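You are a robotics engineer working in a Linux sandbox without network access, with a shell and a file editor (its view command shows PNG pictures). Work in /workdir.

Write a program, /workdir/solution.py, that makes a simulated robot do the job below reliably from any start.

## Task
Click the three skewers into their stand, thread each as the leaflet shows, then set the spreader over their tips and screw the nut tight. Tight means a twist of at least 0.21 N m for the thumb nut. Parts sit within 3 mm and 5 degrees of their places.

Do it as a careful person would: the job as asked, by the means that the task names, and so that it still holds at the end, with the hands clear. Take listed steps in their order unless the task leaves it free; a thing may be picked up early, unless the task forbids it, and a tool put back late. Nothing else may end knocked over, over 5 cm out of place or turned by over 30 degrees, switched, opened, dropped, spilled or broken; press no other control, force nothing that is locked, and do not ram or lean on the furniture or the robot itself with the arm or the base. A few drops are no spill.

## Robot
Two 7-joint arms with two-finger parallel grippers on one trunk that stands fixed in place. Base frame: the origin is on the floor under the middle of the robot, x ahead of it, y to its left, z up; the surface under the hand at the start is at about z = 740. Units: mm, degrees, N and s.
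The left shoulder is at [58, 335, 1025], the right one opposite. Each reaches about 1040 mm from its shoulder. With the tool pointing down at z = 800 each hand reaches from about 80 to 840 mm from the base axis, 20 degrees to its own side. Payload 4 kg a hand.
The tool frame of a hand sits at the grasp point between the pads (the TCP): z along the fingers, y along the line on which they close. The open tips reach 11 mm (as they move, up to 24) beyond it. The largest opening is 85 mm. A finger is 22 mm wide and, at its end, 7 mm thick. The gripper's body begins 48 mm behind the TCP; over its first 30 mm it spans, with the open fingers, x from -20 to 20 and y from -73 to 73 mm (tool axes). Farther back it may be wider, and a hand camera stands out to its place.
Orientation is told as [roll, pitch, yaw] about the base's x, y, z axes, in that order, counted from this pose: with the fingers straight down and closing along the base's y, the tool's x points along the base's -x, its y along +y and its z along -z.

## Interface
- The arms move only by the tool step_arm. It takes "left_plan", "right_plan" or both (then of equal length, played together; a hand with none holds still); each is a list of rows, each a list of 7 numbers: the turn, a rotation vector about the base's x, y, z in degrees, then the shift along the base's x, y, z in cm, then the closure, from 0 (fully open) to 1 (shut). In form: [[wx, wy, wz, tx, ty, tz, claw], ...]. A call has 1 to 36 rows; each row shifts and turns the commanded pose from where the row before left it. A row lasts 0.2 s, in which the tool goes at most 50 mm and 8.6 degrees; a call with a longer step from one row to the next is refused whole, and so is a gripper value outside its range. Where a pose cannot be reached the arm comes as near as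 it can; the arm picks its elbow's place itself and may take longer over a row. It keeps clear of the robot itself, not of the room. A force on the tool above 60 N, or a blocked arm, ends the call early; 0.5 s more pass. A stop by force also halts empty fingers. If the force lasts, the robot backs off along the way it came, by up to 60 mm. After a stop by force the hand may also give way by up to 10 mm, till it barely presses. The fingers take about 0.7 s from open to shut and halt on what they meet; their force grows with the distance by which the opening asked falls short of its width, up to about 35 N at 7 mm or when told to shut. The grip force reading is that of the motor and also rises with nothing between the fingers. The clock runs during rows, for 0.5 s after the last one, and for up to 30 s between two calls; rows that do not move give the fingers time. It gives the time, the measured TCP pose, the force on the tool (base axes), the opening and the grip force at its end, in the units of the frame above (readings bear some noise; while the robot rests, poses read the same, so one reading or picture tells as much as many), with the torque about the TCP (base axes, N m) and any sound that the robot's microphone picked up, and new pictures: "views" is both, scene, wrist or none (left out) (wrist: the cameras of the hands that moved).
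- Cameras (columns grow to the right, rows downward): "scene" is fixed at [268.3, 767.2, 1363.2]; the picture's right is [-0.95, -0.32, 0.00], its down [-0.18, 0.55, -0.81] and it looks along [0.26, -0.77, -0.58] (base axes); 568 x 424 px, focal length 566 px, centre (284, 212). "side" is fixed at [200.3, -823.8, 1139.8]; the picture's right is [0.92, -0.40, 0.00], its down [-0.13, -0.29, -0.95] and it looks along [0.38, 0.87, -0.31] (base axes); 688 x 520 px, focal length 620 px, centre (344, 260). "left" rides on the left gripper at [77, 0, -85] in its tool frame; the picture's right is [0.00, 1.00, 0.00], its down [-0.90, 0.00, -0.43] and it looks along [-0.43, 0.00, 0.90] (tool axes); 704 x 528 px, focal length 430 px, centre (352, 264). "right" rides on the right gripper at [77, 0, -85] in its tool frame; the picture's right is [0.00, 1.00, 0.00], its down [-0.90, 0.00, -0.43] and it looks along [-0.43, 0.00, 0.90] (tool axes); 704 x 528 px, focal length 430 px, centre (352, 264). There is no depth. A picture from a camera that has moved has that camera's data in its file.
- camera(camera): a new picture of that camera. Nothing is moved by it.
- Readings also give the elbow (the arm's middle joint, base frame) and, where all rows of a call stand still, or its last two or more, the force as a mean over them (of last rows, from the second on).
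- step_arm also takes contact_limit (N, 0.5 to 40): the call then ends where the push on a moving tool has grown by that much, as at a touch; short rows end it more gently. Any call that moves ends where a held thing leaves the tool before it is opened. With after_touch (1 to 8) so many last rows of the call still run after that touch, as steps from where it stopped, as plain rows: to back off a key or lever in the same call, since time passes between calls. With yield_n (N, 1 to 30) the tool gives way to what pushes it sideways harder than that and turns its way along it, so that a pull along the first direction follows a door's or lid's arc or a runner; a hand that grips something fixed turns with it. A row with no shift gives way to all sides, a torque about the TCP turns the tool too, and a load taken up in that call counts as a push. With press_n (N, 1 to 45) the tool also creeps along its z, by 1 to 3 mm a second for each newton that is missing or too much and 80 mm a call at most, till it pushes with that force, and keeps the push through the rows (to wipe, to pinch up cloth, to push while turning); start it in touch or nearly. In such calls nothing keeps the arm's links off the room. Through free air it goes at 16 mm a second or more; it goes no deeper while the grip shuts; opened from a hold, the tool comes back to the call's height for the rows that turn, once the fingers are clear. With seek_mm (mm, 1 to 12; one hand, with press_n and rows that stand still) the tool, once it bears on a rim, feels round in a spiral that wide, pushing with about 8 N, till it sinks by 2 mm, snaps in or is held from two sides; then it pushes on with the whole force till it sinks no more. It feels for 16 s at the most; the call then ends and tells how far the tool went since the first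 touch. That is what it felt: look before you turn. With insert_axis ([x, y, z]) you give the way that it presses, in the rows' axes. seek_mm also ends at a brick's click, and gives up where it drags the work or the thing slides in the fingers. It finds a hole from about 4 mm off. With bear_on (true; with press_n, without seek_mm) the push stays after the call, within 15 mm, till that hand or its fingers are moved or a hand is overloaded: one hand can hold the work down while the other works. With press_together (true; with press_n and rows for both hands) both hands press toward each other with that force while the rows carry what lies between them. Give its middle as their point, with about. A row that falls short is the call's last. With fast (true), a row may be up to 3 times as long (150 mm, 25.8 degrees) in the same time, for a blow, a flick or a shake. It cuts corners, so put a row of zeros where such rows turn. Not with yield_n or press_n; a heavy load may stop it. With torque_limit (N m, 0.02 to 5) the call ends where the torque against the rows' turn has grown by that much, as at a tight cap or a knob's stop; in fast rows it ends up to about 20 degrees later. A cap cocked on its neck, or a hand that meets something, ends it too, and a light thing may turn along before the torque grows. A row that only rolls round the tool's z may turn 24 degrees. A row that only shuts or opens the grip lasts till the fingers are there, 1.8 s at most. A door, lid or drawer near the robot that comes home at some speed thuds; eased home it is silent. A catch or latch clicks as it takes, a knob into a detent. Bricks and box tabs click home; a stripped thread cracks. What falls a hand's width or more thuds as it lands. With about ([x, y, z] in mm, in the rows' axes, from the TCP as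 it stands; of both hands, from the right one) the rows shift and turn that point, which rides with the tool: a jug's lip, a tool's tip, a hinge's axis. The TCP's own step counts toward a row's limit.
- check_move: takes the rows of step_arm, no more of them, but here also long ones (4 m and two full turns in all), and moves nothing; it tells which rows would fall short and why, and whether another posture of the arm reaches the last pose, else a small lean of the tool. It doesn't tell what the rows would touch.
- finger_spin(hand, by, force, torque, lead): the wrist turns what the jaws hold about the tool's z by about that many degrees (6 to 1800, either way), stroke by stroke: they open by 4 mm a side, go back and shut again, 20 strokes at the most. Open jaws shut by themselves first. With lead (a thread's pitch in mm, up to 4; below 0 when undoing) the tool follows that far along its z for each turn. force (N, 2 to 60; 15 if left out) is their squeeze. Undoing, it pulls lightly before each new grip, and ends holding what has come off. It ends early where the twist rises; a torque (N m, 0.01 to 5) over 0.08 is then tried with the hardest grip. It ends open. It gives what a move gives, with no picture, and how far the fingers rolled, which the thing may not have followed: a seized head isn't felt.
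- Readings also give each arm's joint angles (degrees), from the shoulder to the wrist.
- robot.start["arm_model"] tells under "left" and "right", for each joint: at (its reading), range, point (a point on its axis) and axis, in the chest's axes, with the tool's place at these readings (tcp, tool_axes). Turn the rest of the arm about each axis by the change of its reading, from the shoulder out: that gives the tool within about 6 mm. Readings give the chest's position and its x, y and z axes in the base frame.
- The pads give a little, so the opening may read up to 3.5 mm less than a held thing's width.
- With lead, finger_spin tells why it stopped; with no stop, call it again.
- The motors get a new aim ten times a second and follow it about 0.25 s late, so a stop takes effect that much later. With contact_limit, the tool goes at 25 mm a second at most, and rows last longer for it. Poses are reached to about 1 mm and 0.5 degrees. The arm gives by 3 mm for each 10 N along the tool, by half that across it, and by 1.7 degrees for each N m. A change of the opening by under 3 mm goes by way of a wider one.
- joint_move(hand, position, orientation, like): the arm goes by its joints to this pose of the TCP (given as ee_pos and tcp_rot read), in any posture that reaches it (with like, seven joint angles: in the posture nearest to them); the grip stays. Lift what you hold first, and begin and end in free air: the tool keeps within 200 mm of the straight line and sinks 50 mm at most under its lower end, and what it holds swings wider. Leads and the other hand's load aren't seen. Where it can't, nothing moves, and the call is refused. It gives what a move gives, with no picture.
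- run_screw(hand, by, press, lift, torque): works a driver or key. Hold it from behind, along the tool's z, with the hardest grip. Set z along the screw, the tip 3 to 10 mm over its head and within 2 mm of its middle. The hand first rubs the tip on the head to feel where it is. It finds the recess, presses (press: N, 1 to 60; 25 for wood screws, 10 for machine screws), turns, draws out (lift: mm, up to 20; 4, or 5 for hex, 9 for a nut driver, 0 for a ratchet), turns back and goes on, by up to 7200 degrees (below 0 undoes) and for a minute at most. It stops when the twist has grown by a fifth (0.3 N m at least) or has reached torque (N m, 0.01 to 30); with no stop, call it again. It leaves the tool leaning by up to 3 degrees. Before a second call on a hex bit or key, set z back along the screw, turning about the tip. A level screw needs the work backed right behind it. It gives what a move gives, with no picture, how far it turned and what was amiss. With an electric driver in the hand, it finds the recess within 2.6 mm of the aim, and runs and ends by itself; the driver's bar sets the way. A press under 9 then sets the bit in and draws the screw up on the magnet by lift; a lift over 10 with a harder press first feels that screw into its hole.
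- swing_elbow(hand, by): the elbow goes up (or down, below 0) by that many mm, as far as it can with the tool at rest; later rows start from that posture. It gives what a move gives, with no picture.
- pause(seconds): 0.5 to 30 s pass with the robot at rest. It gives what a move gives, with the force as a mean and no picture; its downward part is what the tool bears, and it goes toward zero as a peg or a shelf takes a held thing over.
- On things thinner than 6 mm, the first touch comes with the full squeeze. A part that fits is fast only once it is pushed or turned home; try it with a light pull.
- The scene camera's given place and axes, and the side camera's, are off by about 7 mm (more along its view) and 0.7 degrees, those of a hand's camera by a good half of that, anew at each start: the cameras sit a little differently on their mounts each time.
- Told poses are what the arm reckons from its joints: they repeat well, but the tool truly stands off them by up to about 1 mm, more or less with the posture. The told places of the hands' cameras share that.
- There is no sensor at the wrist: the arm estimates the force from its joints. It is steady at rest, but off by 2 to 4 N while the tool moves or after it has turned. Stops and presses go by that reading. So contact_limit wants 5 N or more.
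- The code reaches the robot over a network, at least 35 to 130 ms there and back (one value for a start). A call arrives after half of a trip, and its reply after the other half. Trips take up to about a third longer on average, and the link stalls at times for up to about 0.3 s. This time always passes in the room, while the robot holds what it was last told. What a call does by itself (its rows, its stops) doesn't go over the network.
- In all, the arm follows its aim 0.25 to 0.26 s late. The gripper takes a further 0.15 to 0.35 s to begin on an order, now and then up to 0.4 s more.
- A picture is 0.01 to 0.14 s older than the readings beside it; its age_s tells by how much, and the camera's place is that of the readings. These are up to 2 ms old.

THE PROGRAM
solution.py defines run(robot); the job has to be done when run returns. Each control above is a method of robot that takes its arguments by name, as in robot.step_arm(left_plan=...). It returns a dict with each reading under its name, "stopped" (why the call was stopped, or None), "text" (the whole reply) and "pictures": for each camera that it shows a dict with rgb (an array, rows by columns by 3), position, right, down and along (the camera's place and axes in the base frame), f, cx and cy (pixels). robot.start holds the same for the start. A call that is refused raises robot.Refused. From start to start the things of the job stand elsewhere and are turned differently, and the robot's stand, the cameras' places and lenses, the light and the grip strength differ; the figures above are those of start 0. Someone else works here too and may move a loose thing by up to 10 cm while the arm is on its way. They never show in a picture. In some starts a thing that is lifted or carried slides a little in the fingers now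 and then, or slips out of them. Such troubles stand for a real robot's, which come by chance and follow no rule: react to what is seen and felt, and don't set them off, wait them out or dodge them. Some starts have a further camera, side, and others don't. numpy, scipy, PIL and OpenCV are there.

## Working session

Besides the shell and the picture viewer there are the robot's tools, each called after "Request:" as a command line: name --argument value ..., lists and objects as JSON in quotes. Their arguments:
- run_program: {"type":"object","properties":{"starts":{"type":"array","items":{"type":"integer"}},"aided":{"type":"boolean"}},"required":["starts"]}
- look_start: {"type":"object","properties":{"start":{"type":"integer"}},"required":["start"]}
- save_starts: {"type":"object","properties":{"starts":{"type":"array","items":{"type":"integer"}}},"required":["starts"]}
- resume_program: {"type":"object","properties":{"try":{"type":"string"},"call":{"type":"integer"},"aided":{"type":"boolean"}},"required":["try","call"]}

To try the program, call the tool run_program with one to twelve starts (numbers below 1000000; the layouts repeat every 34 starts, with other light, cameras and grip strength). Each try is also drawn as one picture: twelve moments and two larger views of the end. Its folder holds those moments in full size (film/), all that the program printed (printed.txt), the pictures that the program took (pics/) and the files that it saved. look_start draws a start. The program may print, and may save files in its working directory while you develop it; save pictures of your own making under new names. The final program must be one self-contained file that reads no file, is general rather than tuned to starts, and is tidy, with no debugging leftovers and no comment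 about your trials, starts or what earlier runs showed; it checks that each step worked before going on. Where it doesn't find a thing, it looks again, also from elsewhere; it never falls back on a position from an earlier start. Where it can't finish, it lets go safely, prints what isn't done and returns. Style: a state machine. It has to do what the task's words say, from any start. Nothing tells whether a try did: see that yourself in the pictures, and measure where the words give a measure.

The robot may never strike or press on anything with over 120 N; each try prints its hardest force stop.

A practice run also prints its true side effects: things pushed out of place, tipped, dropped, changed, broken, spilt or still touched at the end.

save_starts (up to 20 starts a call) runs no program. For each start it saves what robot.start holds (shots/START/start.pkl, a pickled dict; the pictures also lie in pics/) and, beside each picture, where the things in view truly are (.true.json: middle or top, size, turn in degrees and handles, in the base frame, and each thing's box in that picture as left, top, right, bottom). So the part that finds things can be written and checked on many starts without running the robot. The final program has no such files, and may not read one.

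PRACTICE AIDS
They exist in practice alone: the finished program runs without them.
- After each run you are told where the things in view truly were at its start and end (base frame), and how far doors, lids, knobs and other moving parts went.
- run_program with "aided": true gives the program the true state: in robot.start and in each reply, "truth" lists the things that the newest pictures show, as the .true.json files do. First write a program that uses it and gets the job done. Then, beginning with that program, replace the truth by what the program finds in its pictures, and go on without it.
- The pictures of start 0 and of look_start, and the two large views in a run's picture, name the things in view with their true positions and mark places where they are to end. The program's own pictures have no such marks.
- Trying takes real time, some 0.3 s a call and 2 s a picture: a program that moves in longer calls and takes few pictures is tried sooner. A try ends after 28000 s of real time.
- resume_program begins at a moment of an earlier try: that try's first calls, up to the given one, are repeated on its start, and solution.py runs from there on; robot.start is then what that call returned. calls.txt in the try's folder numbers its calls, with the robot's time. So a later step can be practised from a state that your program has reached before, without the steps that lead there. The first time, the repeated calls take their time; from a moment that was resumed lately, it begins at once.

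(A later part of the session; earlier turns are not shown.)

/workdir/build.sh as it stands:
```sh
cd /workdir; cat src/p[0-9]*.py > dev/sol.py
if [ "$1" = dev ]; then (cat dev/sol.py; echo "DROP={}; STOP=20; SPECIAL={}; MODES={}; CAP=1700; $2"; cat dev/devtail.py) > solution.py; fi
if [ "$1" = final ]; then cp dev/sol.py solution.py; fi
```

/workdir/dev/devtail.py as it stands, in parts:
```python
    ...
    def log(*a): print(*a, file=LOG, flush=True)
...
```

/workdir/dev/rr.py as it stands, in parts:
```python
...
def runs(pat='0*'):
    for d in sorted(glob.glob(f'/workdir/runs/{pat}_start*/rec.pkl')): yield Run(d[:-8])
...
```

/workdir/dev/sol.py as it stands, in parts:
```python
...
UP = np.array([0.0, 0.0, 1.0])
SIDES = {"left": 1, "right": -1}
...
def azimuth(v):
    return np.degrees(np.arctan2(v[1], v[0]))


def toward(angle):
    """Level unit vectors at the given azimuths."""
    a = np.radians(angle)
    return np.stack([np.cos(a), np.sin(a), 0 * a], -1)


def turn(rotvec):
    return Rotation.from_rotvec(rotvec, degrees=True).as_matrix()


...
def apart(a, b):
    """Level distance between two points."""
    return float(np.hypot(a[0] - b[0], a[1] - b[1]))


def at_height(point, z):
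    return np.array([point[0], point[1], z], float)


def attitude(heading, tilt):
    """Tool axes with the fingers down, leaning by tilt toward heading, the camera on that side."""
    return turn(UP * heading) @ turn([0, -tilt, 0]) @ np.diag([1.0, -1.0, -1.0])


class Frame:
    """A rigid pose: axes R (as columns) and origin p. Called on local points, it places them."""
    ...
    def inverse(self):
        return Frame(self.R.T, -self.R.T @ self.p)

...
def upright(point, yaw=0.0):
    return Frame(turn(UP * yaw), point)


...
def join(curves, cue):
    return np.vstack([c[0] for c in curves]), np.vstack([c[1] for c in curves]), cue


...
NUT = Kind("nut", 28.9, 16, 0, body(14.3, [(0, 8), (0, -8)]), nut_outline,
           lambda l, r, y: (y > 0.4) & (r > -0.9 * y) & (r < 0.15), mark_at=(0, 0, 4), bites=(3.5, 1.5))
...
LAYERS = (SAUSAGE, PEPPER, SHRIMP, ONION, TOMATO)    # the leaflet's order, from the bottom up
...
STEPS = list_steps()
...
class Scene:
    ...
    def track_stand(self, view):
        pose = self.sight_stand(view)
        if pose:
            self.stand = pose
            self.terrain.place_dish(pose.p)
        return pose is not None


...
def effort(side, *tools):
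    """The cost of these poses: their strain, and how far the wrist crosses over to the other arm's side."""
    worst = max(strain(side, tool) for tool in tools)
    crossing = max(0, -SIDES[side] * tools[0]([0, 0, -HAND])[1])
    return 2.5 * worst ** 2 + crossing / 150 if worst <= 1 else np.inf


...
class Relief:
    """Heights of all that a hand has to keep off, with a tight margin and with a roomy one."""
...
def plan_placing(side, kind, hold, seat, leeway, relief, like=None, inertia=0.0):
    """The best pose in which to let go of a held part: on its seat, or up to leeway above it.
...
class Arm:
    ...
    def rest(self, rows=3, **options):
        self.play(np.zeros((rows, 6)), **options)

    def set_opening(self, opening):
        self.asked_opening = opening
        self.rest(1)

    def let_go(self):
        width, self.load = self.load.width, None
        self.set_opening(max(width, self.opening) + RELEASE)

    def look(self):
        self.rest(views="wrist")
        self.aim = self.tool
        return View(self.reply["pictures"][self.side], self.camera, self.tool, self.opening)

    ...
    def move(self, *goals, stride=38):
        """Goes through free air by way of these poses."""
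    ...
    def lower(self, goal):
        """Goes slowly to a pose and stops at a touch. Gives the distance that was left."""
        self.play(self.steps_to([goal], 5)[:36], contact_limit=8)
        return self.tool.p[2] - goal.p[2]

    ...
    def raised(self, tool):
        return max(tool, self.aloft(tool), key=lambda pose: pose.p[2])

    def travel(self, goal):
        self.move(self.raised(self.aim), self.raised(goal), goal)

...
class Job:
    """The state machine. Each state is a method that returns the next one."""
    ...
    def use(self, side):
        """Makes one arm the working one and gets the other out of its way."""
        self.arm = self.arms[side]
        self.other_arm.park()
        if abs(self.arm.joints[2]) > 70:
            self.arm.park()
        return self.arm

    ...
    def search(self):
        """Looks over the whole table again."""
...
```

```bash
cd /workdir/dev; cat > t80.py <<'EOF'
from rr import *
import re
def vec(s): return np.array([float(x) for x in re.findall(r'-?[\d.]+',s)])
for r in runs(sys.argv[1]):
    if sys.argv[2:] and r.name not in sys.argv[2:]: continue
    print('---',r.name);L=open(r.dir+'/log.txt').read().split('\n');call=0;st=None;out=[];n=0;inside=False;lasttrue=None
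    def rel(p): q=st.inverse()(p);return f'r{np.hypot(*q[:2]):.0f}a{azimuth(q):.0f}z{q[2]:.0f}'
    for l in L:
        m=re.match(r'   #(\d+) ',l)
        if m: call=int(m[1]);continue
        m=re.match(r'== (\w+) \[(\d+)',l)
        if m:
            state,n=m[1],int(m[2])
            if (call,state) in r.SNAP: sn=r.SNAP[call,state];st=Frame(*sn['stand'])
            if inside and state in('shove','set_down','carry'): out.append(state.upper()+f'#{call}')
            if state=='carry' and inside: inside=False;out.append('\n')
        if l.startswith('  stand') and st and n>2:
            ins=[t for t in re.findall(r'(\w+)(\[[^]]*\])([\d.]+)',l) if apart(vec(t[1]),st.p)<85];out.append('S('+' '.join(t[0][:3]+rel(vec(t[1]))+'m'+t[2][1:] for t in ins)+')')
        if l.startswith('  grasp'):
            m=re.search(r'cost (\S+) .* lean (\S+).* open (\S+) thing (\[[^]]*\]) yaw (\S+) lean (\S+)',l);p=vec(m[4]);inside=apart(p,st.p)<85
            if inside:
                T=[t for k in range(call+1) for t in r.REC[k][2].get('truth') or [] if STEPS[n].kind.name in t['name'] and apart(t['centre'],st.p)<85 and t['centre'][2]<772][-1:]
                tr=''.join(rel(t['centre'])+f"l{t['tilt']}" for t in T)
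                if tr!=lasttrue: out.append('TRUE:'+STEPS[n].kind.name[:3]+tr);lasttrue=tr
                out.append(f"{state[0]}#{call}:{rel(p)}l{float(m[6]):.0f}c{float(m[1]):.0f}" if state=='take' else 'a')
        if 'SETBACK' in l and inside: out.append('!'+l[15:40].split(' ',1)[-1][:12]+f'#{call}')
    print(*out)
EOF
python t80.py 016
```

```text
--- 340

--- 341
S(saur43a-41z18m.91) TRUE:saur45a-41z18l0 a TRUE:saur47a-40z18l0 a TRUE:saur47a-41z18l0 t#151:r45a-41z18l0c15 SET_DOWN#155 S(shrr24a-24z14m.80) S(shrr26a-25z14m.81) S(shrr23a-23z14m.81) S(shrr23a-25z14m.81) TRUE:shrr27a12z15l0 a S(shrr25a-22z14m.82) S(shrr24a-21z14m.82) S(shrr24a-22z14m.82) S(shrr25a-17z14m.81) S(shrr24a-23z14m.80) S(shrr23a-23z14m.80) TRUE:shrr27a10z15l0 a S(shrr24a-23z14m.82) S(shrr25a-22z14m.80) S(shrr24a-23z14m.80) TRUE:shrr24a-8z15l0 a S(shrr27a-23z14m.83)
--- 345
S()
--- 348
S(saur32a55z18m.92) TRUE:saur34a52z18l0 a TRUE:saur35a52z18l0 t#145:r34a54z18l0c20 SHOVE#147 TRUE:saur39a54z18l0 a TRUE:saur37a54z18l0 a TRUE:saur38a53z18l0 t#156:r37a55z18l0c22 SHOVE#158 TRUE:saur60a57z18l0 a TRUE:saur60a58z18l0 t#165:r61a58z18l0c2 CARRY#169 
 S(pepr21a-137z25m.72) TRUE:pepr20a-126z22l132 a TRUE:pepr19a-127z22l132 t#239:r20a-128z23l46c22 SHOVE#241 TRUE:pepr22a-143z13l180 a !is not where#249 S(pepr25a-140z13m.76) a TRUE:pepr21a-142z13l180 t#271:r23a-142z13l0c24 SHOVE#273 TRUE:pepr23a-96z13l180 a !is not where#280 S(pepr24a-103z13m.76) a TRUE:pepr23a-98z13l180 t#303:r24a-99z13l0c32 SHOVE#305 TRUE:pepr23a-145z13l180 a TRUE:pepr23a-149z13l180 t#312:r24a-148z13l0c32 SHOVE#314 TRUE:pepr22a-128z13l180 a TRUE:pepr22a-124z13l180 a t#323:r22a-125z13l0c27 SHOVE#325 TRUE:pepr25a-92z13l180 a !is not where#332 S(pepr26a-96z13m.69) TRUE:pepr15a-104z13l180 a TRUE:pepr26a-95z13l180 t#353:r26a-94z13l0c34 SHOVE#355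 a TRUE:pepr28a-92z13l180 t#362:r26a-94z13l0c38 SHOVE#364 a TRUE:pepr25a-92z13l180 t#371:r25a-94z13l0c31 SHOVE#373 TRUE:pepr38a-58z13l180 a TRUE:pepr39a-58z13l180 t#382:r38a-60z13l0c26 SHOVE#384 TRUE:pepr60a-56z13l180 a TRUE:pepr59a-57z13l180 t#391:r59a-57z16l12c11 CARRY#395 
 S(shrr52a38z14m.96) TRUE:shrr53a40z15l0 a TRUE:shrr53a42z15l0 a t#470:r53a39z14l0c21 SHOVE#472 TRUE:shrr62a63z15l0 a TRUE:shrr60a63z15l0 t#481:r59a61z14l0c19 SET_DOWN#485 S(onir64a89z14m.90) TRUE:onir68a88z18l11 a TRUE:onir68a87z18l11 a TRUE:onir70a87z18l11 t#571:r69a89z17l10c7 CARRY#575 
 S() S(onir13a-113z26m.86) TRUE:onir20a-108z23l77 a TRUE:onir21a-106z23l77 a TRUE:onir20a-110z23l77 t#622:r12a-109z18l66c34 SHOVE#624 S(onir17a-172z17m.70) S(onir13a-160z26m.85) TRUE:onir21a-133z23l77 a TRUE:onir22a-127z23l77 t#661:r21a-135z23l76c28 SHOVE#663 TRUE:onir36a-71z23l90 a TRUE:onir34a-71z23l90 t#670:r43a-86z24l89c39 SHOVE#672 S(onir32a-78z24m.87)
--- 351
S(shrr28a31z27m.78) S(shrr27a30z26m.75) S(shrr29a29z27m.77) TRUE:shrr31a32z23l54 a !is not where#273 S(shrr27a28z27m.77) S(shrr28a27z22m.79) TRUE:shrr31a33z23l54 a TRUE:shrr30a32z23l54 t#308:r29a28z24l53c36 SHOVE#310 S(shrr28a28z27m.76) TRUE:shrr32a32z23l54 a TRUE:shrr30a33z23l54 t#334:r28a27z26l57c37 SHOVE#336 S(shrr32a35z26m.70) S(shrr29a32z26m.78) S(shrr28a27z27m.78) TRUE:shrr31a32z23l54 a TRUE:shrr30a32z23l54 t#389:r29a25z27l57c35 SHOVE#391 S(shrr31a33z27m.70) S(shrr28a25z21m.79) TRUE:shrr31a32z23l54 a S(shrr30a25z21m.75) S(shrr31a26z21m.75) S(shrr31a26z21m.75)
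--- 354
S(saur64a103z24m.79) TRUE:saur65a100z25l88 a TRUE:saur67a100z25l88 t#146:r67a100z25l88c5 CARRY#150 
 S(pepr32a-165z12m.86) S(pepr31a-169z13m.81) TRUE:pepr31a-163z13l180 a TRUE:pepr30a-163z13l180 a TRUE:pepr31a-163z13l180 t#249:r31a-165z13l0c24 SHOVE#251 TRUE:pepr54a-180z13l180 a TRUE:pepr53a179z13l180 t#259:r54a179z13l0c10 CARRY#263 

--- 357
S(saur44a-81z18m.88) TRUE:saur45a-80z18l0 a t#147:r44a-80z18l0c14 SET_DOWN#151 S(shrr36a-37z14m.92) S(shrr35a-39z14m.90) S(shrr36a-39z14m.94) S(shrr35a-39z14m.94 shrr40a132z14m.66) TRUE:shrr30a-3z15l0 a !is not where#324 S(shrr40a132z14m.66 shrr34a-39z14m.91) S(shrr40a132z14m.66 shrr35a-38z14m.90) TRUE:shrr32a-39z15l0 a !is not where#362 S(shrr35a-39z14m.79 shrr40a133z14m.66 sprr71a105z15m.57) S(shrr42a75z14m.66 sprr74a49z15m.57 shrr33a-88z14m.92) a !is not where#397 S(shrr39a132z14m.66 sprr71a104z15m.57 shrr34a-39z14m.91) S(sprr71a104z15m.57 shrr33a-39z14m.91 shrr39a121z22m.63 shrr56a173z14m.58) TRUE:shrr30a-10z15l0 a TRUE:shrr33a-39z15l0 a S(sprr71a104z15m.57 shrr52a136z17m.63 shrr35a-39z14m.91) S(sprr71a104z15m.57 shrr53a136z17m.63 shrr33a-39z14m.91) S(sprr71a104z15m.57 shrr34a-39z14m.91 shrr49a136z14m.69) TRUE:shrr30a-2z15l0 a !is not where#485 S(sprr71a104z15m.57 shrr47a135z14m.69 shrr35a-38z14m.71)
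--- 358
S() S() S() S() S(shrr55a39z20m.74) TRUE:shrr55a41z14l175 a TRUE:shrr57a40z14l175 t#343:r54a39z14l0c21 SHOVE#345 TRUE:shrr60a50z14l175 a TRUE:shrr58a51z14l175 t#354:r56a49z16l23c18 CARRY#358 
 S(onir22a-32z14m.87) TRUE:onir22a-36z14l0 a S(onir21a-36z14m.87) TRUE:onir23a-31z14l0 a TRUE:onir22a-36z14l0 t#448:r22a-36z14l0c33 SHOVE#450 TRUE:onir23a-5z14l0 a TRUE:onir23a-6z14l0 a !is not where#460 S(onir21a-12z14m.77) TRUE:onir25a-3z14l0 a TRUE:onir24a-6z14l0 t#482:r22a-7z14l0c27 SHOVE#484 S(onir28a-33z14m.70) S(onir22a-7z14m.79) TRUE:onir24a-12z14l0 a TRUE:onir23a-15z14l0 t#521:r24a-15z14l0c32 SHOVE#523 S(onir23a12z14m.79) TRUE:onir27a10z14l0 a TRUE:onir26a11z14l0 t#547:r25a8z14l0c33 SHOVE#550 S(onir29a26z14m.70) S(onir24a13z14m.80) TRUE:onir26a12z14l0 a TRUE:onir25a8z14l0 t#587:r24a10z14l0c34 SHOVE#589 S(onir23a14z14m.75) TRUE:onir28a13z14l0 a TRUE:onir26a12z14l0 t#613:r26a13z14l0c37 SHOVE#615 S(onir30a31z14m.70) S(onir25a23z14m.83) TRUE:onir28a19z14l0 a TRUE:onir26a17z14l0 t#652:r25a17z14l0c43 SHOVE#654 S(onir25a21z14m.75) TRUE:onir28a17z14l0 a !is not where#678 S(onir25a21z14m.75)
--- 362
S(pepr49a85z13m.73) S(pepr50a85z13m.74) S(pepr50a86z13m.77) TRUE:pepr50a84z13l0 a TRUE:pepr50a85z13l0 t#226:r50a85z13l0c30 SHOVE#228 TRUE:pepr41a80z13l0 a !is not where#235 S(pepr39a83z12m.87) TRUE:pepr44a79z13l0 a !is not where#255 S(pepr39a82z13m.74) S(pepr41a82z13m.82) S(pepr41a81z12m.85) S(pepr36a84z13m.74) TRUE:pepr41a80z13l0 a !is not where#321 S(pepr40a82z13m.81) a S(pepr40a81z12m.89) TRUE:pepr53a81z13l0 a TRUE:pepr41a80z13l0 t#362:r41a81z13l0c31 SHOVE#364 TRUE:pepr65a64z13l0 a TRUE:pepr64a64z13l0 t#371:r64a65z13l0c8 CARRY#375 
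 S(shrr32a57z27m.74) TRUE:shrr31a51z14l175 a TRUE:shrr31a52z14l175 t#445:r33a47z14l0c27 SHOVE#447 TRUE:shrr55a64z14l175 a TRUE:shrr54a64z14l175 t#456:r55a61z17l12c34 SHOVE#458 TRUE:shrr59a62z14l175 a TRUE:shrr58a62z14l175 t#465:r60a60z15l12c19 SET_DOWN#469 S()
--- 364
S(saur36a-33z18m.78) TRUE:saur38a-34z18l180 a TRUE:saur38a-35z18l180 t#146:r40a-36z22l0c20 SHOVE#148 TRUE:saur41a-41z18l180 a TRUE:saur39a-40z18l180 a TRUE:saur41a-42z18l180 t#157:r39a-40z18l0c22 SHOVE#159 TRUE:saur41a-40z18l180 a TRUE:saur39a-37z18l180 a TRUE:saur41a-39z18l180 t#168:r40a-37z18l0c24 SHOVE#170 a TRUE:saur39a-38z18l180 a TRUE:saur41a-39z18l180 t#179:r39a-38z18l0c25 SHOVE#181 TRUE:saur55a-60z18l180 a TRUE:saur54a-59z18l180 t#188:r54a-60z18l0c6 CARRY#192 
 S(shrr24a-97z25m.67) TRUE:shrr19a-92z22l118 a !is not where#310 S(shrr23a-94z25m.68) TRUE:shrr18a-93z22l118 a TRUE:shrr19a-95z22l118 a !is not where#335 S(shrr18a-112z28m.67) TRUE:shrr19a-93z22l118 a TRUE:shrr18a-94z22l118 t#356:r18a-91z22l60c32 SHOVE#358 S(shrr21a-71z22m.70) TRUE:shrr16a-99z21l122 a TRUE:shrr18a-93z21l122 t#381:r21a-94z24l56c37 SHOVE#383 S(shrr26a-105z14m.75) TRUE:shrr24a-103z14l175 a !is not where#408 S(shrr25a-102z21m.78) S(shrr30a-95z29m.65) TRUE:shrr23a-107z14l175 a TRUE:shrr24a-105z14l175 t#444:r31a-128z25l57c37 SHOVE#446 S(shrr35a-141z24m.70 shrr24a-104z14m.75 shrr16a172z21m.69) TRUE:shrr24a-103z14l175 a TRUE:shrr24a-105z14l175 a S(shrr26a-105z14m.78) TRUE:shrr24a-103z14l175 a TRUE:shrr24a-105z14l175 t#491:r26a-80z21l21c40 SHOVE#493 TRUE:shrr24a-100z14l173 a a TRUE:shrr25a-100z14l173 t#504:r29a-92z22l86c41 SHOVE#507 a TRUE:shrr24a-100z14l173 t#514:r27a-96z16l12c46 SHOVE#518 S(shrr37a-124z14m.64) TRUE:shrr28a-154z14l175 a TRUE:shrr24a-99z14l175 a TRUE:shrr26a-99z14l175 t#543:r25a-101z11l13c47 SHOVE#546 S(shrr27a-98z14m.75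) TRUE:shrr25a-99z14l175 a TRUE:shrr25a-100z14l175 t#569:r33a-78z20l27c29 SHOVE#571 a a S(shrr23a-102z22m.76)
--- 368
S(saur28a-59z18m.89) TRUE:saur28a-53z18l180 a !is not where#147 S(saur27a-56z18m.89) TRUE:saur28a-54z18l180 a TRUE:saur30a-51z18l180 t#169:r29a-53z18l0c22 SHOVE#171 TRUE:saur28a-46z18l180 a TRUE:saur26a-46z18l180 a !is not where#180 S(saur25a-52z18m.89) TRUE:saur26a-47z18l180 a !is not where#202 S(saur25a-50z18m.85) TRUE:saur26a-46z18l180 a TRUE:saur28a-46z18l180 t#222:r26a-49z18l0c27 SHOVE#224 TRUE:saur29a-45z18l180 a TRUE:saur27a-45z18l180 a !is not where#233 S(saur25a-50z18m.88) TRUE:saur26a-45z18l180 a !is not where#254 S(saur24a-50z18m.89) a !is not where#276 S(saur27a-48z18m.81) TRUE:saur27a-44z18l180 a TRUE:saur28a-45z18l180 t#296:r27a-47z18l0c33 SHOVE#298 TRUE:saur28a-47z18l180 a TRUE:saur26a-48z18l180 a !is not where#307 S(saur26a-53z18m.87) a t#328:r25a-47z18l0c38 SHOVE#330 TRUE:saur25a-48z18l180 a TRUE:saur25a-47z18l180 a !is not where#339 S(saur24a-49z18m.90) TRUE:saur25a-46z18l180 a !is not where#361 S(saur26a-50z18m.85) TRUE:saur26a-46z18l180 a TRUE:saur28a-47z18l180 t#381:r27a-49z18l0c39 SHOVE#383 a TRUE:saur27a-46z18l180 a !is not where#394 S(saur24a-51z18m.86) TRUE:saur24a-47z18l180 a !is not where#415 S(saur26a-50z18m.87) TRUE:saur25a-47z18l180 a TRUE:saur27a-46z18l180 t#437:r27a-48z18l0c45 SHOVE#439 TRUE:saur29a-49z18l180 a TRUE:saur27a-50z18l180 a t#448:r26a-49z18l0c49 SHOVE#450 TRUE:saur35a-53z18l180 a
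--- 372
S(saur47a164z18m.94) TRUE:saur47a163z18l180 a TRUE:saur48a160z18l180 t#149:r47a162z18l0c8 CARRY#153 
 S(pepr17a50z13m.79) S(pepr19a45z24m.76) S(pepr20a46z24m.64) TRUE:pepr22a45z22l44 a TRUE:pepr21a42z22l44 t#256:r21a46z21l45c39 SHOVE#258 TRUE:pepr23a23z21l36 a TRUE:pepr24a27z21l36 t#266:r20a3z29l86c22 SHOVE#268 a TRUE:pepr24a24z21l36 a TRUE:pepr23a22z21l36 t#280:r23a24z21l36c30 SHOVE#283 TRUE:pepr23a24z13l0 a TRUE:pepr24a26z13l0 t#291:r23a27z13l0c31 SHOVE#293 S(pepr23a9z12m.76) TRUE:pepr25a17z13l0 a TRUE:pepr25a13z13l0 t#315:r24a12z13l0c31 SHOVE#317 S(pepr23a14z12m.70) a TRUE:pepr26a11z13l0 t#340:r25a12z11l8c28 SHOVE#342 S(pepr23a5z12m.68) TRUE:pepr24a12z13l0 a TRUE:pepr24a7z13l0 t#366:r25a9z13l8c29 SHOVE#369 S(pepr24a17z12m.79) TRUE:pepr27a18z13l0 a TRUE:pepr27a20z13l0 t#391:r26a20z13l0c36 SHOVE#394 TRUE:pepr25a12z13l0 a TRUE:pepr24a8z13l0 a TRUE:pepr24a7z13l0 t#403:r25a10z12l10c30 SHOVE#405 S(pepr23a5z13m.71) TRUE:pepr25a10z13l0 a TRUE:pepr26a10z13l0 t#428:r25a11z13l0c33 SHOVE#430 TRUE:pepr25a13z13l0 a TRUE:pepr24a14z13l0 t#437:r24a15z11l9c36 SHOVE#440 TRUE:pepr25a11z13l0 a TRUE:pepr25a7z13l0 a TRUE:pepr25a10z13l0 t#449:r24a11z13l0c36 SHOVE#452 a TRUE:pepr26a12z13l0 t#459:r24a12z13l0c36 SHOVE#463 a TRUE:pepr25a7z13l0 a t#472:r24a10z13l12c38 SHOVE#474 S(pepr23a5z12m.70)
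```

```bash
cd /workdir; cp -r src src_v6; sh build.sh; cat > dev/exp_tip.py <<'EOF'


def run(robot):
    np.set_printoptions(precision=1, suppress=True, linewidth=200)
    key = int(sum(t['centre'][0] for t in robot.start.get('truth', []) if 'sausage' in t['name']))
    KEYS = [1295, 1669, 1542, 1620, 1569, 1458, 1704, 1308, 1323, 1384, 1609, 1866]
    i = int(np.argmin([abs(key - k) for k in KEYS])); kind = (LAYERS + (NUT,))[i % 6]; headings = ((90, -90), (180,))[i // 6]
    job = Job(robot); st = job.survey
    while st != job.choose: st = st()
    STEPS[0] = next(s for s in STEPS if s.kind is kind)
    while st != job.carry: st = st()
    arm, sc = job.arm, job.scene; down = sc.stand.yaw + (60, 180, -60)[i % 3]
    tool = Frame(attitude(0, 0), sc.stand.p + 30 * toward(down) + UP * 175)
    tool = min((plan_placing(arm.side, kind, arm.hold, upright(sc.stand.p + r * toward(down) + UP * (10 + kind.height / 2)), 30, Relief(sc)) for r in (30, 38, 46)), key=lambda p: p.cost == np.inf).tool or tool
    arm.travel(tool + UP * 30); arm.lower(tool); arm.let_go(); arm.move(arm.raised(arm.aim))
    options = []
    for side, spin, heading in itertools.product(SIDES, range(-90, 91, 15), headings):
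        way = toward(down + spin); pivot = upright(sc.stand.p + 85 * way)
        grip = Frame(attitude(down + heading, 0), sc.stand.p + UP * 122)
        spun = Frame(turn(UP * spin) @ grip.R, grip.p + UP * 3)
        tools = [grip] + [Frame(turn(np.cross(UP, way) * a), pivot.p - UP * min(a / 5, 2)) @ pivot.inverse() @ spun for a in range(0, 61, 5)]
        options.append((effort(side, *tools) + abs(spin) / 60, side, tools, spin))
    cost, side, tools, spin = min(options, key=lambda o: o[0]); print(kind.name, headings, 'down', round(down), side, 'spin', spin, 'cost', round(cost, 1))
    arm = job.use(side); arm.asked_opening = 40
    arm.travel(tools[0] + UP * 100); sc.track_stand(arm.look()); shift = at_height(sc.stand.p - tools[0].p, 0); tools = [t + shift for t in tools]
    def tell(tag):
        arm.rest(4, views='wrist'); T = arm.reply['truth']; S = [t for t in T if 'stand' in t['name']]
        if not S: return print(tag, 'no stand', end=' | ')
        base = arm.tool([0, 0, 122]); P = [np.array(t['centre']) - base for t in T if kind.name in t['name'] and np.linalg.norm(t['centre'] - base) < 100]
        print(tag, f"t{S[0]['tilt']}", *[f"r{np.linalg.norm(np.cross(p, arm.tool.axis)):.0f}" for p in P], f"F{arm.reply[side + '_contact_force'][2]:.0f}", *([S[0]['centre'], S[0]['yaw']] if isinstance(tag, str) else []), end=' | ')
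    arm.lower(tools[0]); arm.set_opening(0); tell('grip %.0f' % arm.opening)
    arm.move(tools[0] + UP * 8); tell('lift'); arm.move(tools[1])
    arm.move(*tools[1:5], stride=10)
    for k in range(5, 13):
        arm.move(tools[k], stride=10); tell(5 * k - 5)
    arm.move(tools[13]); tell(60)
    arm.move(*tools[:0:-1], tools[0] + UP * 3, tools[0], stride=10); arm.set_opening(30); tell('end'); arm.move(arm.raised(arm.aim))
EOF
cat dev/sol.py dev/exp_tip.py > solution.py; python -c "import ast;ast.parse(open('solution.py').read())"
```

```text
(no output)
```

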